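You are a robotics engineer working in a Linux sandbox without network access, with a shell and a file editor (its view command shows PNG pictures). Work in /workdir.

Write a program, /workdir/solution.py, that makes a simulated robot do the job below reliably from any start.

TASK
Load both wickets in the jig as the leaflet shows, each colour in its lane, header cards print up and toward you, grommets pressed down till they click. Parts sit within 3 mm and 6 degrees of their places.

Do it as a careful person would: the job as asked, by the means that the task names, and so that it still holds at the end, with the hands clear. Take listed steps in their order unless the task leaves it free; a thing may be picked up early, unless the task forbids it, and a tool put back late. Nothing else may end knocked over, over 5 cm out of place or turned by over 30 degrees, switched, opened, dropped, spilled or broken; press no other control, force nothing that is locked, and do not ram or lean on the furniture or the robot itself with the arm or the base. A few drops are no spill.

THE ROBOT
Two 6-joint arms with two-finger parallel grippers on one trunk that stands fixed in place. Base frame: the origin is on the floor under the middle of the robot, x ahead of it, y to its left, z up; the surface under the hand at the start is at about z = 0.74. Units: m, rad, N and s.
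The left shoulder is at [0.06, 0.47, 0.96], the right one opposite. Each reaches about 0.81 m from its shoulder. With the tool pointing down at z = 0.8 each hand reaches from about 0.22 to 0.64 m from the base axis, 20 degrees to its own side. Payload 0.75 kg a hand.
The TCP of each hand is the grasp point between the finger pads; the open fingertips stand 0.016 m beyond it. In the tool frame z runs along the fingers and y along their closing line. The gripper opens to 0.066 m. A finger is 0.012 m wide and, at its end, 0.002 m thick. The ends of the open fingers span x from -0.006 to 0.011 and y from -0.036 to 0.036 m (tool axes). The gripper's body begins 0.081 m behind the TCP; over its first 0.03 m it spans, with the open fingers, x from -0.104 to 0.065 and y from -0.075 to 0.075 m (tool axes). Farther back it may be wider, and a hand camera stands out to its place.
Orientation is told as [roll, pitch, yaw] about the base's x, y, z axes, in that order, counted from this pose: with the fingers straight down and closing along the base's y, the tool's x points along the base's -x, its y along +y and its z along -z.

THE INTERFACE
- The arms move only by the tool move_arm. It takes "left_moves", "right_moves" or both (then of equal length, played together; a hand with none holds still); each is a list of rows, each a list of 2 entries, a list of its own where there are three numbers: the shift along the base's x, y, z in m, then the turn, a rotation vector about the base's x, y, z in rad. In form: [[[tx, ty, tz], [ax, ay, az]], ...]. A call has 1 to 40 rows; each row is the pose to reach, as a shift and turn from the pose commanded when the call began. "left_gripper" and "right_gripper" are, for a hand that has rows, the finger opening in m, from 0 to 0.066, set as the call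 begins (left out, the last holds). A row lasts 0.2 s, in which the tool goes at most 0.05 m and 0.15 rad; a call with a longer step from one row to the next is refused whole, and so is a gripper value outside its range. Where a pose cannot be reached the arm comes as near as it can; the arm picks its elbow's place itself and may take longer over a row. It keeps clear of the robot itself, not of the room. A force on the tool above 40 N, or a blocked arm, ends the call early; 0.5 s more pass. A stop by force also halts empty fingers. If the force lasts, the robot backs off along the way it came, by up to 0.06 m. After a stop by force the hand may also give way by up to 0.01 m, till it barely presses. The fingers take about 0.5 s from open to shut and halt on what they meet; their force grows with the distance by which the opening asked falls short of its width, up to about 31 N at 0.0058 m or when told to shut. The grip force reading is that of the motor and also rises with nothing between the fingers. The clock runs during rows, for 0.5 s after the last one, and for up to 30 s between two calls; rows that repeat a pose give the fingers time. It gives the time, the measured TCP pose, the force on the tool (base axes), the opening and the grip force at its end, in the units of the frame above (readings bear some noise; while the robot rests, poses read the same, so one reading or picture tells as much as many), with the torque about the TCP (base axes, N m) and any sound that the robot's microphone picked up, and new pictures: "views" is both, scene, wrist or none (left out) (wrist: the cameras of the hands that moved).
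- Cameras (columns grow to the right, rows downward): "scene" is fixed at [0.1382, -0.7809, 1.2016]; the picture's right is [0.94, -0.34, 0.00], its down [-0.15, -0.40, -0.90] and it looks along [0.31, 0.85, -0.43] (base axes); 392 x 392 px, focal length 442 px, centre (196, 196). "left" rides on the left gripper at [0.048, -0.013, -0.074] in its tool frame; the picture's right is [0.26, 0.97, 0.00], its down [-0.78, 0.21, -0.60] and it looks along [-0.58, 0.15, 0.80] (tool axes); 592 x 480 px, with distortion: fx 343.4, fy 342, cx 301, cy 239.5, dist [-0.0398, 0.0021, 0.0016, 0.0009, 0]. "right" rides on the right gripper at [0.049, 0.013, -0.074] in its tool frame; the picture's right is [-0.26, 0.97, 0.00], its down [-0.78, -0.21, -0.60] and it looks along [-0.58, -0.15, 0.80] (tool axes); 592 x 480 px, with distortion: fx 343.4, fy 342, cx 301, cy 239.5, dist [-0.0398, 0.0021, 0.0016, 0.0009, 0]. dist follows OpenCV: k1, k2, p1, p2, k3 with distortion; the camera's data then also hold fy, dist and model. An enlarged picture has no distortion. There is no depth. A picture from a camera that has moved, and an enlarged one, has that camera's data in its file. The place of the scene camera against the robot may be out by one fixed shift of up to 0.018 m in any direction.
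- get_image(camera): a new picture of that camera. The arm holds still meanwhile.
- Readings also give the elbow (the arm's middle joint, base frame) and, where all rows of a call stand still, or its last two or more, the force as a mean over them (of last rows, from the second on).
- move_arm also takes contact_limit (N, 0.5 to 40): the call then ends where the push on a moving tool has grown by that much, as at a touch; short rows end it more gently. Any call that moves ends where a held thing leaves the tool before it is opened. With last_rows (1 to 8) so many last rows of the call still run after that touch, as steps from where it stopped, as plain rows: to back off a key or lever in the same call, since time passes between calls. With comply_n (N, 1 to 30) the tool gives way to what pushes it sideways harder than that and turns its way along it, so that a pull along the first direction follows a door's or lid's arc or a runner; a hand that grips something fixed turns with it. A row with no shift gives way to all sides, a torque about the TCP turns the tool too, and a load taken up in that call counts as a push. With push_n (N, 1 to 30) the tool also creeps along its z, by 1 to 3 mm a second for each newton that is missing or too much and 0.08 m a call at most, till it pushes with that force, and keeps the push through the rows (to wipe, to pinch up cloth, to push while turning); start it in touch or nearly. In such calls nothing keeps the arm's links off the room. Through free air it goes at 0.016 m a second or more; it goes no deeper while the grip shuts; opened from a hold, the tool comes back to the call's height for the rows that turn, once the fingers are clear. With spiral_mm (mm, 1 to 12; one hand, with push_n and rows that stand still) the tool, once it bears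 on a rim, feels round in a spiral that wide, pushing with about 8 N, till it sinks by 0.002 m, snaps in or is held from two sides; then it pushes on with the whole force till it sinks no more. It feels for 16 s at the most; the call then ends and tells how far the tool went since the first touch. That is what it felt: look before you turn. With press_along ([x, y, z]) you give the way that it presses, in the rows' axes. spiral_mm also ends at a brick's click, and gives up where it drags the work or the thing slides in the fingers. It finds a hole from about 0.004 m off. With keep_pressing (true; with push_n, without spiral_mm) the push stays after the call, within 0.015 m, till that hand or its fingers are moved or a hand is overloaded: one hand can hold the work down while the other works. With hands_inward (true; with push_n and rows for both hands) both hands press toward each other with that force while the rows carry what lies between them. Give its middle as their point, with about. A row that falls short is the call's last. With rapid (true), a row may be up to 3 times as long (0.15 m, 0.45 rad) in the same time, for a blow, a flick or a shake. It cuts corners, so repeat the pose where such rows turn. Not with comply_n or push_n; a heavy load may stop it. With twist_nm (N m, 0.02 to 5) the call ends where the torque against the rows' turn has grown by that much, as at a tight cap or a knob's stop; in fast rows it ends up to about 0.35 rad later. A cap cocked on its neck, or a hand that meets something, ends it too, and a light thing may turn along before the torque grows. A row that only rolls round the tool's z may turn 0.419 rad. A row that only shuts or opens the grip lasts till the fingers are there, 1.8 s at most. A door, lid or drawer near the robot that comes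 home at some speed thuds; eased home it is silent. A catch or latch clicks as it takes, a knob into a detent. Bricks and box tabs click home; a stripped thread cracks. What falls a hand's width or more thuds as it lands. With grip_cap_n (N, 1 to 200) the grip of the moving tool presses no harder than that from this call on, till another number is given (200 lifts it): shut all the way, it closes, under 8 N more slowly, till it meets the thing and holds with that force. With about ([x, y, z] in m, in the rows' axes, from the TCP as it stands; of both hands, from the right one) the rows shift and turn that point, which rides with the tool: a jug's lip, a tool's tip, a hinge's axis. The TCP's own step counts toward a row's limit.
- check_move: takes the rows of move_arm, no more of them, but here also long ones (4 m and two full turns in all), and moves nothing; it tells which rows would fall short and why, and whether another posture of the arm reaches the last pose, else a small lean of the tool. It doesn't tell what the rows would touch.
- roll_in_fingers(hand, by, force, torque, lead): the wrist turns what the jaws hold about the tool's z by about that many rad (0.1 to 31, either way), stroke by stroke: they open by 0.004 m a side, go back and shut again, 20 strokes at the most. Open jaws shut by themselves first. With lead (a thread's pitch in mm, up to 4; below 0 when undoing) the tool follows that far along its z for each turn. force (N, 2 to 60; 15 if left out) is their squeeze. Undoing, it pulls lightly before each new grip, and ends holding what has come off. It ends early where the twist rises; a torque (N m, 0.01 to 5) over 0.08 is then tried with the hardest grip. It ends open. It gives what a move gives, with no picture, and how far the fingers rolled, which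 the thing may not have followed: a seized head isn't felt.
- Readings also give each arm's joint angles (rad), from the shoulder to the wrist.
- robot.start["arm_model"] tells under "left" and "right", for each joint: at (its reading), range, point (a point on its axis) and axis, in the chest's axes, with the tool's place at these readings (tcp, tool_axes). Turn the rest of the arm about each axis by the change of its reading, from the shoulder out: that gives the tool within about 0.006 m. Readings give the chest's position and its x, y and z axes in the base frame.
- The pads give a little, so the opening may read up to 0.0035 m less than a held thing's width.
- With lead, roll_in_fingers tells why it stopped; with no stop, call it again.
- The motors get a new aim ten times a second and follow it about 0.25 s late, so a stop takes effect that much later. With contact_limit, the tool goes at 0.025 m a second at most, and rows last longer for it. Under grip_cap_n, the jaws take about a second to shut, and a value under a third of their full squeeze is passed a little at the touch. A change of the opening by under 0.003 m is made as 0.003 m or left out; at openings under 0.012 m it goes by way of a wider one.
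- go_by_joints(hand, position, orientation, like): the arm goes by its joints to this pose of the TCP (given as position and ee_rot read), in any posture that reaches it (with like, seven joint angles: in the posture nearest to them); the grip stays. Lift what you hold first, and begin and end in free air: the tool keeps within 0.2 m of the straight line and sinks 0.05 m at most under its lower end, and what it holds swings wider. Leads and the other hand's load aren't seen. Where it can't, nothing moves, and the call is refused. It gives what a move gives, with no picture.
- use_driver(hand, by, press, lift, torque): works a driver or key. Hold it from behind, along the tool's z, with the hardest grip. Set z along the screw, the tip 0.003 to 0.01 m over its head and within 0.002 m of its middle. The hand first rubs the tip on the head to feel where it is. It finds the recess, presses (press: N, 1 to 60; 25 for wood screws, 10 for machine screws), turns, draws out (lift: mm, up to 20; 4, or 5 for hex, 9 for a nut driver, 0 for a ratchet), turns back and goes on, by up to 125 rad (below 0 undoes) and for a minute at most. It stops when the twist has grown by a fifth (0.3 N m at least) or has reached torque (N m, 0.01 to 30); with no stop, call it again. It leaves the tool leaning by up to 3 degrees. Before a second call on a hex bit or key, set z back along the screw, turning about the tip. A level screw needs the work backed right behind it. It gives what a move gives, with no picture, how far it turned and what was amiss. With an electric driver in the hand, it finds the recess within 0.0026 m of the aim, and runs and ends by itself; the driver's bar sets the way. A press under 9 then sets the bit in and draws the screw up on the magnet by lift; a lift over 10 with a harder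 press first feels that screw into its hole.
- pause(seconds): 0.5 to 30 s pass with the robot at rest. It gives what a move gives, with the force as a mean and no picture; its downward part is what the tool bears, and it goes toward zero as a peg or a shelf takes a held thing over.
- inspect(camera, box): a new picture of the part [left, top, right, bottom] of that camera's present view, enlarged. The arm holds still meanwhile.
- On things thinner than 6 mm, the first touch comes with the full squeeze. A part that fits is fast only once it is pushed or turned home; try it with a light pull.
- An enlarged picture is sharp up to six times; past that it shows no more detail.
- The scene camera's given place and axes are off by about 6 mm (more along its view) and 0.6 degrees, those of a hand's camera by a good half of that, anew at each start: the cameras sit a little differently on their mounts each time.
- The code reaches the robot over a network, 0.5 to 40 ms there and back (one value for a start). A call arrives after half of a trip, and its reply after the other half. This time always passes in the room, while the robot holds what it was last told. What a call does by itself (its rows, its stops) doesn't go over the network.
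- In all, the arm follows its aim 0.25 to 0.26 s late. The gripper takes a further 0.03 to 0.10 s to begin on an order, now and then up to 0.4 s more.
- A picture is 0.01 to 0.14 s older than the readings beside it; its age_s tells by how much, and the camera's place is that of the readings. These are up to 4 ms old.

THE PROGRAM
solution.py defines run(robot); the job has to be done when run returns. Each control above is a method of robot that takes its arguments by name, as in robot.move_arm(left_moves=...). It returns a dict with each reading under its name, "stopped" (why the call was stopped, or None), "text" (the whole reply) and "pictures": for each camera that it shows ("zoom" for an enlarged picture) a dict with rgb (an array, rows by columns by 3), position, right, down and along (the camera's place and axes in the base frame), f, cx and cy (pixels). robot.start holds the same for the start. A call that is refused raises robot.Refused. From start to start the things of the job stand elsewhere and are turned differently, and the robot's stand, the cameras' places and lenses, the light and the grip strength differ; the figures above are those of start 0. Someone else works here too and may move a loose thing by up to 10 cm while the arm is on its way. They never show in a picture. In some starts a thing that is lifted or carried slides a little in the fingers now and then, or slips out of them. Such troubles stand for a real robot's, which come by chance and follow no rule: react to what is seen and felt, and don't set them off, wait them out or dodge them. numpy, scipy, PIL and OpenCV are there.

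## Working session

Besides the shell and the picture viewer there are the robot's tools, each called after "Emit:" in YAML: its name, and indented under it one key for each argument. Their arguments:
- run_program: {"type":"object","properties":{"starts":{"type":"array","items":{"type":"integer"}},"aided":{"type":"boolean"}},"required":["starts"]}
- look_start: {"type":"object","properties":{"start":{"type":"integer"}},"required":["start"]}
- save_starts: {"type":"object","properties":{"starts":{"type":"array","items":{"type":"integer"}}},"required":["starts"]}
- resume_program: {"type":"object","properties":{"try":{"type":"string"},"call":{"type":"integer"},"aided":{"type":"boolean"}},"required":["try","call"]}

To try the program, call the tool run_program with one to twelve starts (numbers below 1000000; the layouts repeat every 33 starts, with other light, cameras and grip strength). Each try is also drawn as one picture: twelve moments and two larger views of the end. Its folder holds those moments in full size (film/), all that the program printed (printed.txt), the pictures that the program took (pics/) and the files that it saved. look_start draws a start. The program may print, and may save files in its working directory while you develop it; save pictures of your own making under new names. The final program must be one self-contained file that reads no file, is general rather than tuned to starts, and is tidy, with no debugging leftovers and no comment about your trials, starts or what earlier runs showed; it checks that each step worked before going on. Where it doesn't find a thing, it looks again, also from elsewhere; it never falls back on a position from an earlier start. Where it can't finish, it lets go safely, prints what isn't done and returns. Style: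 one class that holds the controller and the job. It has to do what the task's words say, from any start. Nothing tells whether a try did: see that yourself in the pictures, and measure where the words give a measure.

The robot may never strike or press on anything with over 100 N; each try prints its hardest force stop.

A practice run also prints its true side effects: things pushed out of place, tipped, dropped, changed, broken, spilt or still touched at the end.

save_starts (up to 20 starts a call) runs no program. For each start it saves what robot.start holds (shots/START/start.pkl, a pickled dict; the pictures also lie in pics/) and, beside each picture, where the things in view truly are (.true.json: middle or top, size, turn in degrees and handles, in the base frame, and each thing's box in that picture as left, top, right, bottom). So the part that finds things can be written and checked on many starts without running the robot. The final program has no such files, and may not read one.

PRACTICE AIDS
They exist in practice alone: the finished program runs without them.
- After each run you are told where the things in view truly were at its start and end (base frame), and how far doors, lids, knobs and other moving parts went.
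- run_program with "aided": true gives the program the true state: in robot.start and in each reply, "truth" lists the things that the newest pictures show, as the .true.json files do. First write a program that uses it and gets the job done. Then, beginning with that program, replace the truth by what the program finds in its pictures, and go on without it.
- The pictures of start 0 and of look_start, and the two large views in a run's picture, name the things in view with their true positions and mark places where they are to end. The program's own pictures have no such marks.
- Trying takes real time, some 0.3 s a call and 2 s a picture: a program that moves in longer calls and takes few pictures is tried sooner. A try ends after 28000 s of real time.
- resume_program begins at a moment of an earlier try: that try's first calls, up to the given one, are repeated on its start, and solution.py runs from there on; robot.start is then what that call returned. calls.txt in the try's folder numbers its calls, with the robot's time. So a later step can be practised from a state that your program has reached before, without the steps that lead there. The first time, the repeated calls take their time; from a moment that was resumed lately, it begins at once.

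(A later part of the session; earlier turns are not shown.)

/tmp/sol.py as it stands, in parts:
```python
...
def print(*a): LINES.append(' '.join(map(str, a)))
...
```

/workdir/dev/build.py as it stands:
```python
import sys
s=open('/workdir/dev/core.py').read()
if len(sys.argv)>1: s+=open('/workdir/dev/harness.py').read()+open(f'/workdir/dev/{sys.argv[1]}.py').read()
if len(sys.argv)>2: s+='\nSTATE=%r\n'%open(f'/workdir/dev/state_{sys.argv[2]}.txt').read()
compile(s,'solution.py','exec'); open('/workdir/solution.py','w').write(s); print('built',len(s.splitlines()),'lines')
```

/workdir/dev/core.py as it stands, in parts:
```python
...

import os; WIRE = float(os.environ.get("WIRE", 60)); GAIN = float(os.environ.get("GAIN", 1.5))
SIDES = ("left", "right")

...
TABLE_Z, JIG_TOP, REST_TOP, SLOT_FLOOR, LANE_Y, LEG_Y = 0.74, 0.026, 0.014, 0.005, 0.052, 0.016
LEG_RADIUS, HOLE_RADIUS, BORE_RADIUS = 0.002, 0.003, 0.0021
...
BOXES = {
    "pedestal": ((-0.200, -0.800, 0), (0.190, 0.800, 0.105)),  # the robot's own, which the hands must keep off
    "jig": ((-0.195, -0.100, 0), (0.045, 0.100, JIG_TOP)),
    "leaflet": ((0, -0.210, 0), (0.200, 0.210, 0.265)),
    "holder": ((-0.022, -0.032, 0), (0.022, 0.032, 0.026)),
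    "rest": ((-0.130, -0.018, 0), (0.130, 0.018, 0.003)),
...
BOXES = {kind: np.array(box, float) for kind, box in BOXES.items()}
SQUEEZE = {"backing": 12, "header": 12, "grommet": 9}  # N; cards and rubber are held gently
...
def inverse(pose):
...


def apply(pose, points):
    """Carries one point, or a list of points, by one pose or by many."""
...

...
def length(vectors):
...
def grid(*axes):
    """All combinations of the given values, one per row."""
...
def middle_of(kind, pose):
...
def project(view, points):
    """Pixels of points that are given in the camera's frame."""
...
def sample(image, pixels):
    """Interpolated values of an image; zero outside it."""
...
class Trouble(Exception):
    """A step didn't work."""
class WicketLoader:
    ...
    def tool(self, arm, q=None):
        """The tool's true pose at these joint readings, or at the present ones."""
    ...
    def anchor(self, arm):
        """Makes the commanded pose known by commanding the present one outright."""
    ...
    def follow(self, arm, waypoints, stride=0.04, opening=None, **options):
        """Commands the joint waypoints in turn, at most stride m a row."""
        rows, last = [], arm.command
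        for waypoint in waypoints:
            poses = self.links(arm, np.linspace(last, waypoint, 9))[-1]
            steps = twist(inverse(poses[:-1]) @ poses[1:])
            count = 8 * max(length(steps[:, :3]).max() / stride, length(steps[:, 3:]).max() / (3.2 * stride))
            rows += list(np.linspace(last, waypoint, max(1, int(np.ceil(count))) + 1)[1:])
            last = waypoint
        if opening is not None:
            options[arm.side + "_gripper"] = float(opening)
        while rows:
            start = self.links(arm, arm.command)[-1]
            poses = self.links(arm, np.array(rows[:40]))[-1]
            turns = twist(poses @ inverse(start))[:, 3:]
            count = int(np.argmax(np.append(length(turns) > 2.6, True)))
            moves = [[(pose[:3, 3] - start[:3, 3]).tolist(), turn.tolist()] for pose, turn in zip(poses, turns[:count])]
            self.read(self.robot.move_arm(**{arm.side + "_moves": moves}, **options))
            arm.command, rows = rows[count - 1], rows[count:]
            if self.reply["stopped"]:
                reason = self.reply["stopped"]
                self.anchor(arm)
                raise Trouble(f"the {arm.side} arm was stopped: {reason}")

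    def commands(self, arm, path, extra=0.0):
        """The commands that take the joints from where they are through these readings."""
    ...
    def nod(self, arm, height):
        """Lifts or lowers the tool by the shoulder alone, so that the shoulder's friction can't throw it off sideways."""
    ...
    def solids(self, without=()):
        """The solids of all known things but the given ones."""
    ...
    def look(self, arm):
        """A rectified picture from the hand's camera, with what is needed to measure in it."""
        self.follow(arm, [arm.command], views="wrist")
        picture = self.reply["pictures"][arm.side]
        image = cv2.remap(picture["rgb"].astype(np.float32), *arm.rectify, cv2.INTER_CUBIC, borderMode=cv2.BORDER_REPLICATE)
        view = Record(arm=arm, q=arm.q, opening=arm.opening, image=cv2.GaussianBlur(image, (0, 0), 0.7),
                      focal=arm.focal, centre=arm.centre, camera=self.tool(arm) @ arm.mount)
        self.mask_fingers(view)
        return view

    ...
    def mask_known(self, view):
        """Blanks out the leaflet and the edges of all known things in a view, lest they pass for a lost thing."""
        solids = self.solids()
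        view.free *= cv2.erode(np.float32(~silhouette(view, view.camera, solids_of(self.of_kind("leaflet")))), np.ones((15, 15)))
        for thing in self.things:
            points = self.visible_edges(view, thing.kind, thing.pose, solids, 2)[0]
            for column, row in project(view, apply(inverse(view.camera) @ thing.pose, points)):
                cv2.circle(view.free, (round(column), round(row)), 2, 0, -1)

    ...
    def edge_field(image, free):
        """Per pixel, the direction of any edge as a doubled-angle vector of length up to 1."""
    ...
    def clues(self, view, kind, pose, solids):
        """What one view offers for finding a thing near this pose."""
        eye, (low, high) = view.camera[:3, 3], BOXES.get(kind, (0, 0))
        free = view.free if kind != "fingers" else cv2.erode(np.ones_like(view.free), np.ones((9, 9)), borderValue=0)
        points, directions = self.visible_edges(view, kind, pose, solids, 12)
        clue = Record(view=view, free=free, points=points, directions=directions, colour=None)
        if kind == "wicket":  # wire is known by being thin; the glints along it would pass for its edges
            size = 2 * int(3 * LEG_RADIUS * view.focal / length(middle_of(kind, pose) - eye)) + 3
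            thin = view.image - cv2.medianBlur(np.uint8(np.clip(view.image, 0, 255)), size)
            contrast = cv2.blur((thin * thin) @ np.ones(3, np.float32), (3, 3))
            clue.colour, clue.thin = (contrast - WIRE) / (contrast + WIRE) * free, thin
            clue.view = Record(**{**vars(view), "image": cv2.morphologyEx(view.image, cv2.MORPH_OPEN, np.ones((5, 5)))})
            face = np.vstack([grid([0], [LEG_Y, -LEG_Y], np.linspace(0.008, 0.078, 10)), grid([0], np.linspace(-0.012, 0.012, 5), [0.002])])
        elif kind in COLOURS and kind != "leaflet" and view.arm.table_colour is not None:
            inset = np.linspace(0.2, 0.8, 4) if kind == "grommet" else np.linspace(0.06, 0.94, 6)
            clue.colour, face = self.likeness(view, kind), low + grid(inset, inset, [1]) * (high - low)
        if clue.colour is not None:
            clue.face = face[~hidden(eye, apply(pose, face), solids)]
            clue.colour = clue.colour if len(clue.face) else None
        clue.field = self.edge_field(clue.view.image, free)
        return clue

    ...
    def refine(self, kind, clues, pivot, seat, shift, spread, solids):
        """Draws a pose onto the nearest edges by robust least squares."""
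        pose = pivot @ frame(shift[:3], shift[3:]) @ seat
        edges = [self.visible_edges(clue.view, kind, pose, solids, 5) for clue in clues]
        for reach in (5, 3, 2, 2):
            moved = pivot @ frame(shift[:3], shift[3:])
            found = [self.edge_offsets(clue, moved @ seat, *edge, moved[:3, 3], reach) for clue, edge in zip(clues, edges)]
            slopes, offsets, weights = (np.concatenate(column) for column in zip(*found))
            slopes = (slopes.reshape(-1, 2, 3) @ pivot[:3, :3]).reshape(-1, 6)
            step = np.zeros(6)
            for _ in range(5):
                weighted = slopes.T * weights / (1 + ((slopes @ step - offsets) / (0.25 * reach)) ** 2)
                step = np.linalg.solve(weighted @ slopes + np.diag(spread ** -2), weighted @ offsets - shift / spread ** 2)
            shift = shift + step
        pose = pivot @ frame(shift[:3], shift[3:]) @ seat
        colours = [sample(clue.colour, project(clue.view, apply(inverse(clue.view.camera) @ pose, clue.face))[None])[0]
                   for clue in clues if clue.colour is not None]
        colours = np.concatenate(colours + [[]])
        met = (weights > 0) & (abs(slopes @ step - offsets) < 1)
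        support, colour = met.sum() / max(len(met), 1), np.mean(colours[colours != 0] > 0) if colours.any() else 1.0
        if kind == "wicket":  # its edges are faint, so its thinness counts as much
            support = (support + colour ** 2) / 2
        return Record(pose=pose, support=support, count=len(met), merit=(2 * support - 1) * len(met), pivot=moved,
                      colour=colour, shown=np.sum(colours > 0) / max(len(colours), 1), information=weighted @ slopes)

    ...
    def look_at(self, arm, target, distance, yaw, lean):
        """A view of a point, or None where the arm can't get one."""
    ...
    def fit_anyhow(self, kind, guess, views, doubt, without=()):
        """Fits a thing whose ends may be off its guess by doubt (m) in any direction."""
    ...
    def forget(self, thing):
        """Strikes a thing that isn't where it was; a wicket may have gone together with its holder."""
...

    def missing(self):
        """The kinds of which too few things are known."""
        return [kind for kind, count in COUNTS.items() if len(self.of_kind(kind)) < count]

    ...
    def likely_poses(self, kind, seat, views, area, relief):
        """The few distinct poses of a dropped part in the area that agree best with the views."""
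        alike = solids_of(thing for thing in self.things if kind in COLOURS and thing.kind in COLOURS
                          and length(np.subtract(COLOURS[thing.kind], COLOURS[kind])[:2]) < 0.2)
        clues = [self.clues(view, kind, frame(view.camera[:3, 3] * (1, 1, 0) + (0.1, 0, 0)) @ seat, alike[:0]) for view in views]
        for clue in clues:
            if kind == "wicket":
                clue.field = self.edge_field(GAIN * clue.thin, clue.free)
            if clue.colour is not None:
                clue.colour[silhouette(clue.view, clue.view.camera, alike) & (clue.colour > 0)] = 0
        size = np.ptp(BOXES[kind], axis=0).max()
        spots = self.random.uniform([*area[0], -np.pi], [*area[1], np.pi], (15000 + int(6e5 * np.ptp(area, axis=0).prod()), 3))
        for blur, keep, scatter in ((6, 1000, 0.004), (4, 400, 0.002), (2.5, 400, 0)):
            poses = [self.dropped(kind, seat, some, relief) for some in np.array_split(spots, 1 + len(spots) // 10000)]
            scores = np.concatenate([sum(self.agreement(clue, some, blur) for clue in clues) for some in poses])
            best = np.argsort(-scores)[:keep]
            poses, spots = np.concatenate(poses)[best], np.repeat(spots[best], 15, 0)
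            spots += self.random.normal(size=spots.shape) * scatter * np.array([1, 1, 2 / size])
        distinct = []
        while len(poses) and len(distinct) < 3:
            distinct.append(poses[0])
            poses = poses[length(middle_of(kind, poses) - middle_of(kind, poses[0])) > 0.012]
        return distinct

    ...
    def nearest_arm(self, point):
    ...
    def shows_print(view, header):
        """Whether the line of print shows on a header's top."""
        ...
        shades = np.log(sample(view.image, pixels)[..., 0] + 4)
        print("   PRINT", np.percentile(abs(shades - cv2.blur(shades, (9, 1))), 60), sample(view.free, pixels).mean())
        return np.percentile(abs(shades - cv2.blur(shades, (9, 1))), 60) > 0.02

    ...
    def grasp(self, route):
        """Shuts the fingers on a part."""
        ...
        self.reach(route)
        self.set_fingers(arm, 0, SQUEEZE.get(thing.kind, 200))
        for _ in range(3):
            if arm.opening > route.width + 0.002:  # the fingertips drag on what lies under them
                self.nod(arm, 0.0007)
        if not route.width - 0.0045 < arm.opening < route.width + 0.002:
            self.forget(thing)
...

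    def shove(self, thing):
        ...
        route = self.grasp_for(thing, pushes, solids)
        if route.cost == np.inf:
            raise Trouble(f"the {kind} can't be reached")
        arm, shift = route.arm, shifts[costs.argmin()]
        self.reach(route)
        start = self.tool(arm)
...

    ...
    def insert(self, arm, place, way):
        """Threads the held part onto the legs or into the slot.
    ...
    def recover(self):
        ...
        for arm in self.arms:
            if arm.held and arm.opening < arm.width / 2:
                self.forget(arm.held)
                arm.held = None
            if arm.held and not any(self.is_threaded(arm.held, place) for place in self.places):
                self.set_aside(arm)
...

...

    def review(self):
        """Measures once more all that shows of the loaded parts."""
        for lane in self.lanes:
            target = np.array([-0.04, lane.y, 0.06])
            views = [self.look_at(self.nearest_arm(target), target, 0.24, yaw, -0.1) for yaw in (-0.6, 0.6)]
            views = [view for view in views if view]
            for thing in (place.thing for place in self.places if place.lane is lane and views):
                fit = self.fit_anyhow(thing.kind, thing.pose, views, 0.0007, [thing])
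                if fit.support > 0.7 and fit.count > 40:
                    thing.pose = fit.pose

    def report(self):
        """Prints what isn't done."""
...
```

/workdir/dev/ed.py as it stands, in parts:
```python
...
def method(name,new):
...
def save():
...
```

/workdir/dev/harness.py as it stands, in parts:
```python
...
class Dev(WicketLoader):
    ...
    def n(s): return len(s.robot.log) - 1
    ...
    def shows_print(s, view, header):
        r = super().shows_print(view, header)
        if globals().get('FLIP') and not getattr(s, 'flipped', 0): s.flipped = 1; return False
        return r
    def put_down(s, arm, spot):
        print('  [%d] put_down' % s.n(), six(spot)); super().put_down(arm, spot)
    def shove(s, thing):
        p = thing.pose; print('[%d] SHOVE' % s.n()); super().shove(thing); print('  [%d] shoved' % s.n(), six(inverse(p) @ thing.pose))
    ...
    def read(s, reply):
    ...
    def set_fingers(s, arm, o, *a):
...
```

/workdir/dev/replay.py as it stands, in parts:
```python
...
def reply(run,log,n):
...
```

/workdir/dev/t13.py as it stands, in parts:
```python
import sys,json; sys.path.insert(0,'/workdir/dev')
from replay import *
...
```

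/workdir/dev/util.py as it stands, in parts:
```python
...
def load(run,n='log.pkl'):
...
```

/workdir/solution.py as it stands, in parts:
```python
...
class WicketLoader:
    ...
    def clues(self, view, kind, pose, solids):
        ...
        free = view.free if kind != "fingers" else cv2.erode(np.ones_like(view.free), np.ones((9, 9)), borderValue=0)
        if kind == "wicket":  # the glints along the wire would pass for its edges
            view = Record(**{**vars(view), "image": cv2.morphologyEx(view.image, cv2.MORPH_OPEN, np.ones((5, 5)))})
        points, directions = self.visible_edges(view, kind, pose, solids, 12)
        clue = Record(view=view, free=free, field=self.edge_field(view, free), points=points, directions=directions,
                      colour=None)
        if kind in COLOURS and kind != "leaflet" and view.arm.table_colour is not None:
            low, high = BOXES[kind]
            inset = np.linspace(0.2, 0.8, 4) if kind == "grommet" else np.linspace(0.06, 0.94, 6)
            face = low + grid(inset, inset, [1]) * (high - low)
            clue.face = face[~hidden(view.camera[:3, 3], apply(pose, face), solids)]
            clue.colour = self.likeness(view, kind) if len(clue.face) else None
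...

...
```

```bash
cd /workdir && python - <<'E'
import sys
sys.path.insert(0,'/workdir/dev'); from ed import *
rep('import os; WIRE = float(os.environ.get("WIRE", 60)); GAIN = float(os.environ.get("GAIN", 1.5))\n','')
rep('''        if kind == "wicket":  # wire is known by being thin; the glints along it would pass for its edges
            size = 2 * int(3 * LEG_RADIUS * view.focal / length(middle_of(kind, pose) - eye)) + 3
            thin = view.image - cv2.medianBlur(np.uint8(np.clip(view.image, 0, 255)), size)
            contrast = cv2.blur((thin * thin) @ np.ones(3, np.float32), (3, 3))
            clue.colour, clue.thin = (contrast - WIRE) / (contrast + WIRE) * free, thin
            clue.view = Record(**{**vars(view), "image": cv2.morphologyEx(view.image, cv2.MORPH_OPEN, np.ones((5, 5)))})
            face = np.vstack([grid([0], [LEG_Y, -LEG_Y], np.linspace(0.008, 0.078, 10)), grid([0], np.linspace(-0.012, 0.012, 5), [0.002])])
''','''        if kind == "wicket":  # the glints along the wire would pass for its edges
            clue.view = Record(**{**vars(view), "image": cv2.morphologyEx(view.image, cv2.MORPH_OPEN, np.ones((5, 5)))})
        if kind == "wicket" and not view.arm.held and (view.masked or pose[2, 2] < 0.7):  # dropped wire is known by being thin
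            size = 2 * int(3 * LEG_RADIUS * view.focal / length(middle_of(kind, pose) - eye)) + 3
            clue.thin = view.image - cv2.medianBlur(np.uint8(np.clip(view.image, 0, 255)), size)
            contrast = cv2.blur(clue.thin ** 2 @ np.ones(3, np.float32), (3, 3))
            clue.colour = (contrast - 60) / (contrast + 60) * free
            face = np.vstack([grid([0], [LEG_Y, -LEG_Y], np.linspace(0.008, 0.078, 10)),
                              grid([0], np.linspace(-0.012, 0.012, 5), [LEG_RADIUS])])
''')
rep('''        if kind == "wicket":  # its edges are faint, so its thinness counts as much
''','''        if kind == "wicket" and colours.any():  # its edges are faint, so its thinness counts as much
''')
rep('self.edge_field(GAIN * clue.thin, clue.free)','self.edge_field(1.5 * clue.thin, clue.free)')
rep('''focal=arm.focal, centre=arm.centre, camera=self.tool(arm) @ arm.mount)''','''focal=arm.focal, centre=arm.centre, camera=self.tool(arm) @ arm.mount, masked=False)''')
rep('''        solids = self.solids()
        view.free *= cv2.erode''','''        solids, view.masked = self.solids(), True
        view.free *= cv2.erode''')
save()
E
grep -n "Record(arm=arm" dev/wick.py dev/t13.py dev/*.py | head; cd dev && time python w2.py
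```

```text
1712 lines
dev/wick.py:13:                w=m.Record(arm=arm,opening=v['opening'],image=cv2.GaussianBlur(im,(0,0),.7),focal=arm.focal,centre=arm.centre,camera=v['camera']); job.mask_fingers(w); views.append(w)
dev/t13.py:10:        v=m.Record(arm=arm,q=q,n=n,opening=opening,image=cv2.GaussianBlur(im,(0,0),.7),focal=arm.focal,centre=arm.centre,camera=job.tool(arm,q)@arm.mount); job.mask_fingers(v); job.mask_known(v); views.append(v)
dev/core.py:606:        view = Record(arm=arm, q=arm.q, opening=arm.opening, image=cv2.GaussianBlur(image, (0, 0), 0.7),
dev/core_v1.py:552:        view = Record(arm=arm, q=arm.q, opening=arm.opening, image=cv2.GaussianBlur(image, (0, 0), 0.7),
dev/t13.py:10:        v=m.Record(arm=arm,q=q,n=n,opening=opening,image=cv2.GaussianBlur(im,(0,0),.7),focal=arm.focal,centre=arm.centre,camera=job.tool(arm,q)@arm.mount); job.mask_fingers(v); job.mask_known(v); views.append(v)
dev/t18.py:8:    v=m.Record(arm=arm,image=cv2.GaussianBlur(p['rgb'].astype('f4'),(0,0),.7),focal=p['f'],centre=np.array([p['cx'],p['cy']])-.5,camera=R,free=np.ones(p['rgb'].shape[:2],'f4'))
dev/wick.py:13:                w=m.Record(arm=arm,opening=v['opening'],image=cv2.GaussianBlur(im,(0,0),.7),focal=arm.focal,centre=arm.centre,camera=v['camera']); job.mask_fingers(w); views.append(w)
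58 bad [ 6 14  9] rms real [0.85 0.6  1.24 1.1 ] slid [0.79 0.55 1.67 1.49]
real	0m28.036s
user	0m26.106s
sys	0m1.930s
```

```bash
cd /workdir && cut -c1-190 runs/034_start2/dev.txt | grep -v "thread x" | head -120
```

```text
[76] PICK wick l c0.4 y-0 l10 at(0,0,68)
  [120] seated [-0.2  0.5  0.3] s0.93 true[ 0. -0. -0.] y0 t0 
[120] PICK wick r c3.3 y45 l25 at(1,-15,50)
  [137] DROP wicket [ 16. -86. 103.]
Trouble: dropped
  [155] best_fit wicket 6s #74 0.11 0.71 0.52 0.74 0.22 0.21 -> 0.74
  [162] best_fit wicket 3s #80 0.15 0.84 0.44 -> 0.84
  [162] FOUND wicket [  72. -121.    3.] y152 t91 true[-1. -0. -1.] y267 t90
[162] PICK wick r c10.6 y180 l-50 at(2,-0,69)
  [210] seated [0.8 0.3 0.3] s0.92 true[-1. -0. -0.] y0 t0 
[210] PICK back l c0.7 y-0 l-10 at(-77,0,-1)
  [227] STOPPED stopped in row 9 (left hand): the held thing left the tool; the commanded pose is now the measured one
Trouble: the left arm was stopped: stopped in row 9 (left hand): the held thing left the tool; the commanded pose is now the measured one
  [229] put_down (-158.0 -53.9 26.0|-0.0 -0.0 -106.6)
Trouble: the backing isn't where it was
  [248] best_fit backing 10s #100 0.60 0.46 0.86 0.72 0.65 0.51 -> 0.86
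  [254] best_fit backing 10s #106 0.49 0.39 0.78 0.66 0.52 0.45 -> 0.78
  [254] FOUND backing [-114.   55.   27.] y0 t1 true[-0. -0.  1.] y0 t0
[254] PICK back l c3.0 y-0 l10 at(-77,0,-1)
  [305] seated [-0.3 -0.6 -1.2] s0.95 true[-1.  1.  1.] y0 t0 
[305] PICK back r c4.6 y-0 l15 at(-77,0,-1)
  [363] seated [-0.3 -0.6 -1.3] s0.91 true[-1.  1.  1.] y0 t0 
[363] PICK blue l c1.1 y-0 l-20 at(-77,0,6)
  [411] seated [-0.8  0.3 -0. ] s0.76 true[-0. -0.  0.] y0 t0 
[411] PICK pink r c2.2 y-0 l20 at(-92,0,6)
  [455] seated [-0.9 -0.5 -0.2] s0.85 true[-0. -1.  0.] y0 t0 
[455] PICK blue l c3.0 y-0 l25 at(-92,0,6)
  [472] DROP blue [ 62.   1. 160.]
  [473] TEXT ['heard: thud']
Trouble: dropped
  [484] best_fit blue 6s #156 0.19 0.06 0.98 0.82 -> 0.98
  [490] best_fit blue 3s #160 0.30 0.32 0.99 0.87 -> 0.99
  [490] FOUND blue [134.   4.   6.] y-98 t0 true[-0. -0.  1.] y82 t180
[490] SHOVE
  [504] shove [108.1  26.4  16.1] [8.3, -6.0, 9.2]
  [505] shove [97.8 38.6 16.2] [9.3, -8.3, 8.6]
  [511] shoved (-27.1 -33.9 -0.8|0.4 0.3 1.0)
[511] PICK blue l c2.8 y-0 l25 at(-92,0,6)
  [559] seated [ 0.   0.5 -0.6] s0.88 true[-0.  1.  1.] y180 t180 
[559] PICK pink r c2.2 y-0 l20 at(-92,0,6)
  [605] seated [-0.7 -0.6 -0.7] s0.86 true[-0. -0.  1.] y0 t0 
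[605] PICK head l c0.6 y-0 l-5 at(-1,0,-2)
   PRINT 0.1153293 1.0
Trouble: a header lies print down
[610] PICK AGAIN header
  [624] put_down (-103.0 191.5 0.0|0.0 0.0 -5.5)
[642] PICK AGAIN header
  [656] put_down (-140.0 201.0 45.3|-106.1 -71.4 -68.1)
Trouble: the header isn't where it was
  [676] best_fit header 4s #203 0.75 0.66 0.93 0.54 -> 0.93
  [682] best_fit header 2s #207 0.50 0.43 0.92 0.63 -> 0.92
  [682] FOUND header [-134.  215.    2.] y68 t1 true[-1.  0.  0.] y248 t180
[682] PICK head l c1.4 y-0 l-5 at(-1,0,-2)
   PRINT 0.0046160705 1.0
Trouble: a header lies print down
[686] PICK AGAIN header
  [700] STOPPED stopped in row 8 (left hand): the held thing left the tool; the commanded pose is now the measured one
Trouble: the left arm was stopped: stopped in row 8 (left hand): the held thing left the tool; the commanded pose is now the measured one
  [711] best_fit header 3s #217 0.63 0.45 0.92 0.54 -> 0.92
  [717] best_fit header 2s #221 0.50 0.39 0.91 0.63 -> 0.91
  [717] FOUND header [-131.  217.    2.] y68 t1 true[-1.  0. -0.] y247 t180
[717] PICK head l c1.3 y-0 l15 at(-1,0,-1)
   PRINT 0.0050794603 1.0
Trouble: a header lies print down
[721] PICK AGAIN header
  [735] put_down (-151.1 216.8 0.0|0.0 0.0 -61.7)
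[747] PICK AGAIN header
  [761] put_down (-139.7 216.5 0.0|0.0 0.0 -50.5)
[777] PICK AGAIN header
  [793] put_down (-127.7 226.1 0.0|0.0 0.0 -15.5)
[807] PICK AGAIN header
  [822] put_down (-128.4 213.5 0.0|0.0 0.0 -29.0)
[834] PICK AGAIN header
  [849] put_down (-124.7 223.4 0.0|0.0 0.0 -44.6)
[866] PICK AGAIN header
  [882] put_down (-122.2 204.3 0.0|0.0 0.0 -14.1)
Giving up: too many troubles
Not done: the header at height 0.058 m in the blue lane is missing; the header at height 0.058 m in the pink lane is missing; the grommet at height 0.062 m in the blue lane is missing; the g
```

```bash
cd /workdir && for s in 13 10 11; do echo "== $s"; cut -c1-150 runs/034_start$s/dev.txt | grep -v "thread x" | grep -v seated | head -48; done
```

```text
== 13
[75] PICK wick l c0.3 y-0 l10 at(0,0,68)
[130] PICK wick l c2.6 y-45 l20 at(0,16,50)
  [149] DROP wicket [ 26. -68.  95.]
Trouble: dropped
  [165] best_fit wicket 5s #74 0.27 0.76 0.07 0.40 0.68 -> 0.76
  [171] best_fit wicket 3s #79 0.38 0.79 0.26 -> 0.79
  [171] FOUND wicket [-23. -66.  30.] y-21 t91 true[ 2.  0. -2.] y4 t90
[171] PICK wick l c6.5 y-0 l45 at(1,0,69)
  [185] STOPPED stopped in row 1 (left hand): the force on the tool passed its limit at 40 N (the readings are from after the stop); the commanded pos
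Trouble: the left arm was stopped: stopped in row 1 (left hand): the force on the tool passed its limit at 40 N (the readings are from after the stop)
[190] PICK wick l c11.3 y180 l-40 at(1,-0,68)
[239] PICK back l c0.7 y-0 l-10 at(-77,0,-1)
[290] PICK back r c5.8 y-0 l25 at(-77,0,0) VIA(-49,-29,26,18)
  [308] put_down (-48.8 -28.6 26.0|0.0 0.0 17.9)
[325] PICK back l c1.6 y-0 l10 at(-77,0,-1)
[373] PICK blue l c0.5 y-0 l-5 at(-77,0,4)
[422] PICK pink l c1.2 y-0 l-10 at(-77,0,5)
  [437] STOPPED stopped in row 7 (left hand): the held thing left the tool; the commanded pose is now the measured one
Trouble: the left arm was stopped: stopped in row 7 (left hand): the held thing left the tool; the commanded pose is now the measured one
  [450] best_fit pink 6s #135 0.19 0.08 0.94 0.75 0.91 0.66 0.94 0.62 -> 0.94
  [456] best_fit pink 5s #143 0.12 0.10 0.90 0.74 -> 0.90
  [456] FOUND pink [-104. -181.    7.] y-179 t0 true[-0. -0. -0.] y181 t0
[456] PICK pink l c1.5 y-0 l-15 at(-77,0,5)
[521] PICK blue l c0.6 y-0 l-10 at(-77,0,5)
  [534] DROP blue [-105.   98.  140.]
Trouble: dropped
  [546] best_fit blue 7s #161 0.20 0.22 0.95 0.75 0.95 0.75 -> 0.95
  [552] best_fit blue 3s #167 0.10 0.20 0.98 0.84 -> 0.98
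  [552] FOUND blue [-97. 227.   6.] y16 t1 true[-0.  0.  1.] y196 t180
[552] PICK blue l c0.6 y-0 l-0 at(-77,0,4)
[599] PICK pink r c3.8 y-0 l-0 at(-77,0,4) VIA(-73,-210,0,-16)
  [616] put_down (-72.7 -210.2 0.0|0.0 0.0 -15.7)
[631] PICK pink l c0.9 y-0 l10 at(-77,0,5)
[683] PICK head l c0.4 y-0 l-0 at(-1,0,-2)
   PRINT 0.052611258 1.0
Trouble: a header lies print down
[689] PICK AGAIN header
  [707] put_down (-122.2 201.5 0.0|0.0 0.0 -55.0)
[720] PICK AGAIN header
  [738] put_down (-119.1 195.8 0.0|0.0 0.0 -58.5)
[749] PICK AGAIN header
  [762] put_down (-103.1 209.6 0.0|0.0 0.0 3.9)
[775] PICK AGAIN header
  [792] put_down (-130.6 196.8 45.3|-124.3 -51.1 -79.8)
  [793] STOPPED stopped in row 23 (left hand): the held thing left the tool; the commanded pose is now the measured one
Trouble: the left arm was stopped: stopped in row 23 (left hand): the held thing left the tool; the commanded pose is now the measured one
  [795] put_down (-160.8 221.9 0.0|0.0 0.0 17.4)
Trouble: the header isn't where it was
== 10
[74] PICK wick l c0.9 y-0 l15 at(1,0,50)
[160] PICK wick r c3.2 y45 l25 at(1,-15,50)
  [177] DROP wicket [  44. -174.   92.]
Trouble: dropped
  [195] best_fit wicket 6s #90 0.08 0.58 0.92 0.28 0.88 1.00 -> 0.58
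  [201] best_fit wicket 5s #96 0.11 0.53 0.25 0.21 -> 0.53
  [213] best_fit wicket 8s #102 0.13 0.58 0.80 0.88 0.87 0.75 0.87 -> 0.58
  [219] best_fit wicket 6s #109 0.12 0.54 0.25 0.19 -> 0.54
  [231] best_fit wicket 12s #115 0.50 0.63 0.34 0.15 0.24 0.28 0.45 -> 0.63
  [237] best_fit wicket 3s #122 0.06 0.47 0.25 0.15 
  [249] best_fit wicket 6s #128 0.14 0.31 0.42 0.44 0.35 0.42 0.33 
  [261] best_fit wicket 5s #137 0.33 0.24 0.26 0.30 0.33 0.31 
  [273] best_fit wicket 5s #145 0.13 0.72 0.69 0.40 0.34 0.33 -> 0.72
  [280] best_fit wicket 3s #151 0.00 0.54 0.34 0.34 -> 0.54
  [293] best_fit wicket 5s #157 0.00 0.39 0.28 0.59 -> 0.59
  [299] best_fit wicket 3s #161 0.00 0.20 0.27 0.50 
  [311] best_fit wicket 5s #167 0.31 0.39 0.38 0.41 0.45 0.43 
  [323] best_fit wicket 6s #175 0.00 0.33 0.29 0.25 0.48 
  [335] best_fit wicket 5s #182 0.00 0.59 0.42 0.61 0.43 -> 0.61
  [342] best_fit wicket 2s #187 0.00 0.52 0.40 -> 0.52
  [353] best_fit wicket 5s #192 0.00 0.40 0.39 0.37 0.14 0.41 
  [365] best_fit wicket 5s #200 0.00 0.37 0.33 0.34 0.32 0.32 0.30 
  [377] best_fit wicket 5s #209 0.00 0.53 0.54 0.49 0.40 0.39 0.44 -> 0.54
  [384] best_fit wicket 3s #216 0.00 0.42 0.43 0.42 0.30 0.37 0.39 
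  [397] best_fit wicket 5s #225 0.07 0.59 0.20 0.76 -> 0.59
  [404] best_fit wicket 3s #229 0.24 0.64 0.34 0.53 -> 0.64
  [416] best_fit wicket 5s #235 0.16 0.65 0.90 1.00 0.67 0.75 0.82 -> 0.65
  [423] best_fit wicket 3s #242 0.26 0.69 0.30 0.33 0.48 0.50 
  [435] best_fit wicket 5s #250 0.09 0.67 0.33 0.52 0.43 0.20 -> 0.67
  [441] best_fit wicket 2s #256 0.27 0.69 0.29 0.26 -> 0.69
  [441] FOUND wicket [  27. -159.   15.] y-27 t91 true[ 0.  1. -0.] y244 t90
[441] PICK AGAIN wicket
  [457] put_down (-168.8 -84.5 42.6|-88.9 25.4 33.4)
Trouble: the wicket isn't where it was
  [480] best_fit wicket 4s #269 0.14 0.63 0.42 0.28 0.42 0.42 
  [492] best_fit wicket 5s #277 0.13 0.61 0.43 0.41 0.29 0.31 -> 0.61
  [499] best_fit wicket 2s #283 0.06 0.88 0.44 0.44 -> 0.88
  [499] FOUND wicket [-163.  -46.   30.] y-71 t90 true[ 0.  0. -2.] y-85 t90
[499] PICK wick l c6.9 y-0 l40 at(1,0,68)
  [514] STOPPED stopped in row 1 (left hand): the force on the tool passed its limit at 40 N (the readings are from after the stop); the commanded pos
Trouble: the left arm was stopped: stopped in row 1 (left hand): the force on the tool passed its limit at 40 N (the readings are from after the stop)
[519] PICK wick l c7.4 y-0 l45 at(1,0,51)
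Trouble: the wicket isn't where it was
  [538] best_fit wicket 4s #293 0.14 0.66 0.34 0.31 0.16 
  [550] best_fit wicket 4s #300 0.12 0.54 0.43 0.23 0.40 0.43 
  [562] best_fit wicket 4s #308 0.23 0.43 0.43 0.34 0.45 0.41 0.50 -> 0.50
  [569] best_fit wicket 2s #315 0.00 0.38 0.32 0.37 0.33 0.36 0.34 
  [582] best_fit wicket 5s #324 0.09 0.87 0.95 0.90 0.40 1.00 0.82 -> 0.95
== 11
[76] PICK wick l c1.1 y-0 l15 at(1,0,50)
[122] PICK wick r c3.9 y45 l30 at(1,-15,50)
  [146] DROP wicket [ 91. -79.  97.]
Trouble: dropped
  [164] best_fit wicket 5s #76 0.16 0.63 1.00 0.55 0.17 0.14 0.52 -> 0.63
  [173] best_fit wicket 4s #83 0.00 0.42 0.44 0.38 0.91 0.85 0.86 -> 0.86
  [173] FOUND wicket [170. -74.  41.] y-1 t6 true[-82.  -7.   0.] y-12 t0
[173] PICK wick r c10.4 y30 l45 at(1,-15,51)
Trouble: the wicket isn't where it was
  [190] best_fit wicket 6s #93 0.22 0.86 1.00 0.30 0.95 0.93 0.42 -> 0.93
  [196] best_fit wicket 6s #100 0.00 0.71 0.72 0.73 0.80 0.86 0.88 -> 0.72
  [196] FOUND wicket [ 162. -118.   14.] y179 t97 true[-74.  37.  27.] y-12 t0
[196] PICK wick r c13.1 y75 l50 at(0,-15,69)
Trouble: the wicket isn't where it was
  [212] best_fit wicket 6s #110 0.26 0.52 0.14 0.60 0.42 0.63 0.56 -> 0.63
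  [218] best_fit wicket 7s #117 0.00 0.51 0.96 0.40 0.88 0.85 0.67 -> 0.96
  [218] FOUND wicket [ 186. -169.    3.] y102 t88 true[-98.  88.  38.] y-12 t0
[218] SHOVE
Trouble: the wicket can't be reached
[218] SHOVE
Trouble: the wicket can't be reached
[218] SHOVE
Trouble: the wicket can't be reached
[218] SHOVE
Trouble: the wicket can't be reached
[218] SHOVE
Trouble: the wicket can't be reached
[218] SHOVE
Trouble: the wicket can't be reached
[218] SHOVE
Trouble: the wicket can't be reached
```

```bash
cd /workdir && cat > dev/calls.py <<'E'
import pickle,sys,numpy as np
run,a,b=sys.argv[1],int(sys.argv[2]),int(sys.argv[3])
L=pickle.load(open(f'/workdir/runs/{run}/log.pkl','rb'))['log']
for i in range(a,b+1):
    name,k,r=L[i]
    side='left' if 'left_moves' in k or k.get('hand')=='left' else 'right'
    mv=k.get(side+'_moves')
    print(i,name[:4],side[0],len(mv) if mv else '',(np.array(mv[-1][0])*1e3).round(1) if mv else '',{x:y for x,y in k.items() if 'moves' not in x and x not in('hand','position','orientation','like')},(np.array(r[side+'_position'])*1e3).round(1),r[side+'_wrist_force'],round(r[side+'_gripper_width']*1e3,1),r[side+'_grip_force'],(r.get('stopped') or '')[:50])
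E
python dev/calls.py 034_start13 172 190; python dev/calls.py 034_start10 505 515
```

```text
172 move l 21 [-12.1  42.6 -45.7] {'left_gripper': 0.066} [439.9  87.8 830.4] [5.6, -7.5, -3.3] 66.0 0.1 
173 move l 14 [-33.8 -13.6 -34.2] {'left_gripper': 0.066} [408.   72.1 811. ] [0.7, -0.5, 2.2] 66.0 0.1 
174 move l 5 [  1.2   1.9 -10.1] {} [407.7  72.9 802. ] [-0.7, -0.4, 1.6] 66.0 0.1 
175 move l 1 [0. 0. 0.] {'views': 'wrist'} [407.6  73.  801.8] [-0.2, -0.4, 2.4] 66.0 0.0 
176 move l 4 [ 2.  -1.1 -3. ] {} [409.3  73.9 796.7] [-1.3, 4.3, 2.7] 66.0 0.1 
177 move l 1 [0. 0. 0.] {'views': 'wrist'} [409.3  73.8 796.7] [-1.3, 4.6, 1.7] 66.0 0.0 
178 move l 3 [0. 0. 0.] {'grip_cap_n': 200, 'left_gripper': 0.048} [409.4  73.7 796.7] [-1.4, 3.3, 2.2] 47.9 0.0 
179 move l 4 [-0.6  0.3 -6.8] {} [410.   72.8 793.1] [-0.3, 1.4, 2.6] 47.9 0.1 
180 move l 7 [ 0.6 -1.3 -5.1] {} [409.4  72.8 786.6] [-1.5, 2.4, 3.0] 47.9 0.0 
181 move l 5 [-0.1 -0.  -4. ] {} [409.3  73.2 781.9] [-1.6, 2.6, 3.0] 47.9 0.1 
182 move l 6 [-0.  -0.  -4.3] {} [409.   73.1 779.2] [-2.3, 4.2, 5.4] 48.2 0.6 
183 move l 4 [-0.  -0.  -1.6] {} [409.1  72.7 779.1] [-5.5, 5.5, 7.3] 48.5 1.7 
184 move l 4 [-0.  -0.  -1.5] {} [409.1  72.6 779. ] [-8.5, 7.3, 10.8] 48.8 2.8 
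185 move l 3 [0. 0. 0.] {'grip_cap_n': 200, 'left_gripper': 0.0} [410.6  74.  779. ] [1.7, -1.3, 0.6] 40.9 0.1 stopped in row 1 (left hand): the force on the too
186 go_b l   {} [410.5  74.1 779. ] [0.9, -1.4, -1.3] 40.9 0.0 
187 move l 3 [0. 0. 0.] {'grip_cap_n': 200, 'left_gripper': 0.054900000000000004} [410.5  73.6 779.4] [1.1, -1.3, -1.8] 54.8 0.2 
188 move l 3 [ 2.  -3.7 13.6] {} [411.3  72.3 784.5] [0.5, -1.0, -4.1] 54.8 0.0 
189 move l 9 [-0.1  1.4 45.1] {} [412.9  69.8 832.7] [2.1, -6.8, -4.1] 54.8 0.0 
190 move l 3 [0. 0. 0.] {'grip_cap_n': 200, 'left_gripper': 0.066} [412.9  69.8 833. ] [2.3, -6.1, -3.5] 66.0 0.1 
505 move l 5 [ 0.5 -0.3 -7.2] {} [352.9  46.  784.4] [-2.4, 2.7, 2.4] 48.0 0.0 
506 move l 5 [-0.3  0.1 -2.8] {} [352.9  46.1 782.4] [-1.5, 1.7, 2.1] 48.0 0.0 
507 move l 2 [ 1.1 -0.5  0.8] {} [353.4  45.1 782.3] [-1.9, 1.2, 3.5] 48.0 0.0 
508 move l 6 [-0.  -0.  -4.7] {} [353.7  44.8 779.5] [-1.8, 1.4, 2.3] 48.0 0.0 
509 move l 2 [ 0.5  0.3 -0.2] {} [353.6  44.8 779.4] [-1.5, 2.9, 1.4] 48.0 0.1 
510 move l 2 [ 0.6  0.3 -0.2] {} [354.1  45.3 778.7] [-2.1, 1.5, 1.4] 48.0 0.1 
511 move l 7 [-0.2 -0.1 -6.1] {} [354.   46.2 773.9] [-4.2, 5.2, 6.1] 48.2 0.5 
512 move l 4 [-0.   0.  -1.4] {} [354.3  46.  773.8] [-4.1, 6.8, 9.4] 48.5 1.0 
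513 move l 4 [ 0.1 -0.1 -1. ] {} [354.6  45.7 773.7] [-7.4, 9.7, 13.4] 48.5 2.3 
514 move l 3 [0. 0. 0.] {'grip_cap_n': 200, 'left_gripper': 0.0} [353.1  44.  773.3] [-1.7, 0.2, 1.9] 37.2 0.0 stopped in row 1 (left hand): the force on the too
515 go_b l   {} [352.9  44.1 773.3] [-0.1, -0.4, -0.8] 37.9 0.5 
```

```bash
cd /workdir && python - <<'E'
import sys
sys.path.insert(0,'/workdir/dev'); from ed import *
rep('''        self.set_fingers(arm, 0, SQUEEZE.get(thing.kind, 200))
        for _ in range(3):
            if arm.opening > route.width + 0.002:  # the fingertips drag on what lies under them
                self.nod(arm, 0.0007)
''','''        self.set_fingers(arm, 0, SQUEEZE.get(thing.kind, 12))
        for _ in range(3):
            if arm.opening > route.width + 0.002:  # the fingertips drag on what lies under them
                self.nod(arm, 0.0007)
        if thing.kind not in SQUEEZE:
            self.set_fingers(arm, 0)
''')
rep('''                reason = self.reply["stopped"]
                self.anchor(arm)
''','''                reason = self.reply["stopped"]
                if arm.held and "left the tool" in reason:
                    self.lose(arm)
                self.anchor(arm)
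''')
rep('''            if arm.held and arm.opening < arm.width / 2:
                self.forget(arm.held)
                arm.held = None
''','''            if arm.held and arm.opening < arm.width / 2:
                self.lose(arm)
''')
rep('''    def missing(self):
''','''    def lose(self, arm):
        """Notes that the held part has slipped out."""
        self.forget(arm.held)
        arm.held = None

    def missing(self):
''')
rep('''        if route.cost == np.inf:
            raise Trouble(f"the {kind} can't be reached")
''','''        if route.cost == np.inf:
            self.forget(thing)
            raise Trouble(f"the {kind} can't be reached")
''')
rep('''        print("   PRINT", np.percentile(abs(shades - cv2.blur(shades, (9, 1))), 60), sample(view.free, pixels).mean())
''','')
method('review','''    def review(self):
        """Measures the uppermost parts once more, and opens the places of those that don't sit right."""
        for lane in self.lanes:
            target = np.array([-0.01, lane.y, 0.06])
            views = [self.look_at(self.nearest_arm(target), target, 0.2, yaw, -0.1) for yaw in (-0.6, 0.6)]
            views = [view for view in views if view]
            for place in self.places[-6:]:
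                if place.lane is lane and views:
                    fit = self.fit_anyhow(place.kind, place.thing.pose, views, 0.0007, [place.thing])
                    if fit.support > 0.7 and fit.count > 30:
                        place.thing.pose = fit.pose
''')
rep('''"""Measures the uppermost parts once more, and opens the places of those that don't sit right."""''','''"""Measures the uppermost parts, the headers and the grommets, once more."""''')
save()
h=open('dev/harness.py').read()
h=h.replace('''        r = super().shows_print(view, header)
''','''        r = super().shows_print(view, header)
        spots = grid(np.linspace(-0.016, -0.012, 5), np.linspace(-0.018, 0.018, 73), [BOXES["header"][1, 2]])
        pixels = project(view, apply(inverse(view.camera) @ header.pose, spots)).reshape(5, -1, 2)
        shades = np.log(sample(view.image, pixels)[..., 0] + 4)
        print("  [%d] PRINT %.3f %.2f" % (s.n(), np.percentile(abs(shades - cv2.blur(shades, (9, 1))), 60), sample(view.free, pixels).mean()))
''')
open('dev/harness.py','w').write(h)
E
sed -i 's/camera=v\[.camera.\])/camera=v["camera"],masked=False)/' dev/wick.py; python dev/build.py e2 && cat dev/judge.py
```

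```text
1721 lines
built 1873 lines
import sys,glob,pickle,json,numpy as np,re,os
J=json.load(open('/workdir/dev/jigs.json')); J.update({'3':(.48,.15),'4':(.48,-.1)})
def judge(d):
    s=int(d.split('start')[-1]); x,y=J[str(s%33)]
    log=pickle.load(open(d+'/log.pkl','rb'))['log']; L=open(d+'/dev.txt').read().split('\n')
    P=[]
    for side,col in((.052,'blue'),(-.052,'pink')):
        P+=[('wicket',x,y+side,.786),('backing',x-.077,y+side,.768),(col,x-.077,y+side,.777),(col,x-.077,y+side,.791),('header',x-.005,y+side,.8),('grommet',x,y+side+.016,.808),('grommet',x,y+side-.016,.808)]
    out=[];worst=0
    for k,*c in P:
        got=None
        for l in log[::-1]:
            T=[t for t in (l[2].get('truth') or []) if k in t['name'] and np.linalg.norm((np.subtract(t['centre'],c))*(1,1,2.5))<.015] if l[2].get('pictures') else []
            if T: got=T[0]; break
        if not got: out.append('NO '+k); continue
        e=np.subtract(got['centre'],c)*1e3; yaw=(got['yaw']+180)%180-90 if k!='grommet' else 0; worst=max(worst,np.linalg.norm(e))
        if np.linalg.norm(e)>2.1 or abs(yaw)>3 or got['tilt']>3: out.append('%s%s y%.0f t%.0f'%(k,e.round(),yaw,got['tilt']))
    n=lambda w:sum(w in l for l in L)
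    print(os.path.basename(d),'calls',len(log),'worst %.1f'%worst,out,'picks',n('PICK'),'threads',n('thread x'),'snaps',n('snap'),'troubles',n('Trouble'),[l[:150] for l in L if l.startswith(('Not done','Giving','Traceback'))])
for a in sys.argv[1:]:
    for d in sorted(glob.glob(f'/workdir/runs/{a}*'),key=lambda d:int(d.split('start')[-1])):
        if os.path.exists(d+'/log.pkl'): judge(d)
```

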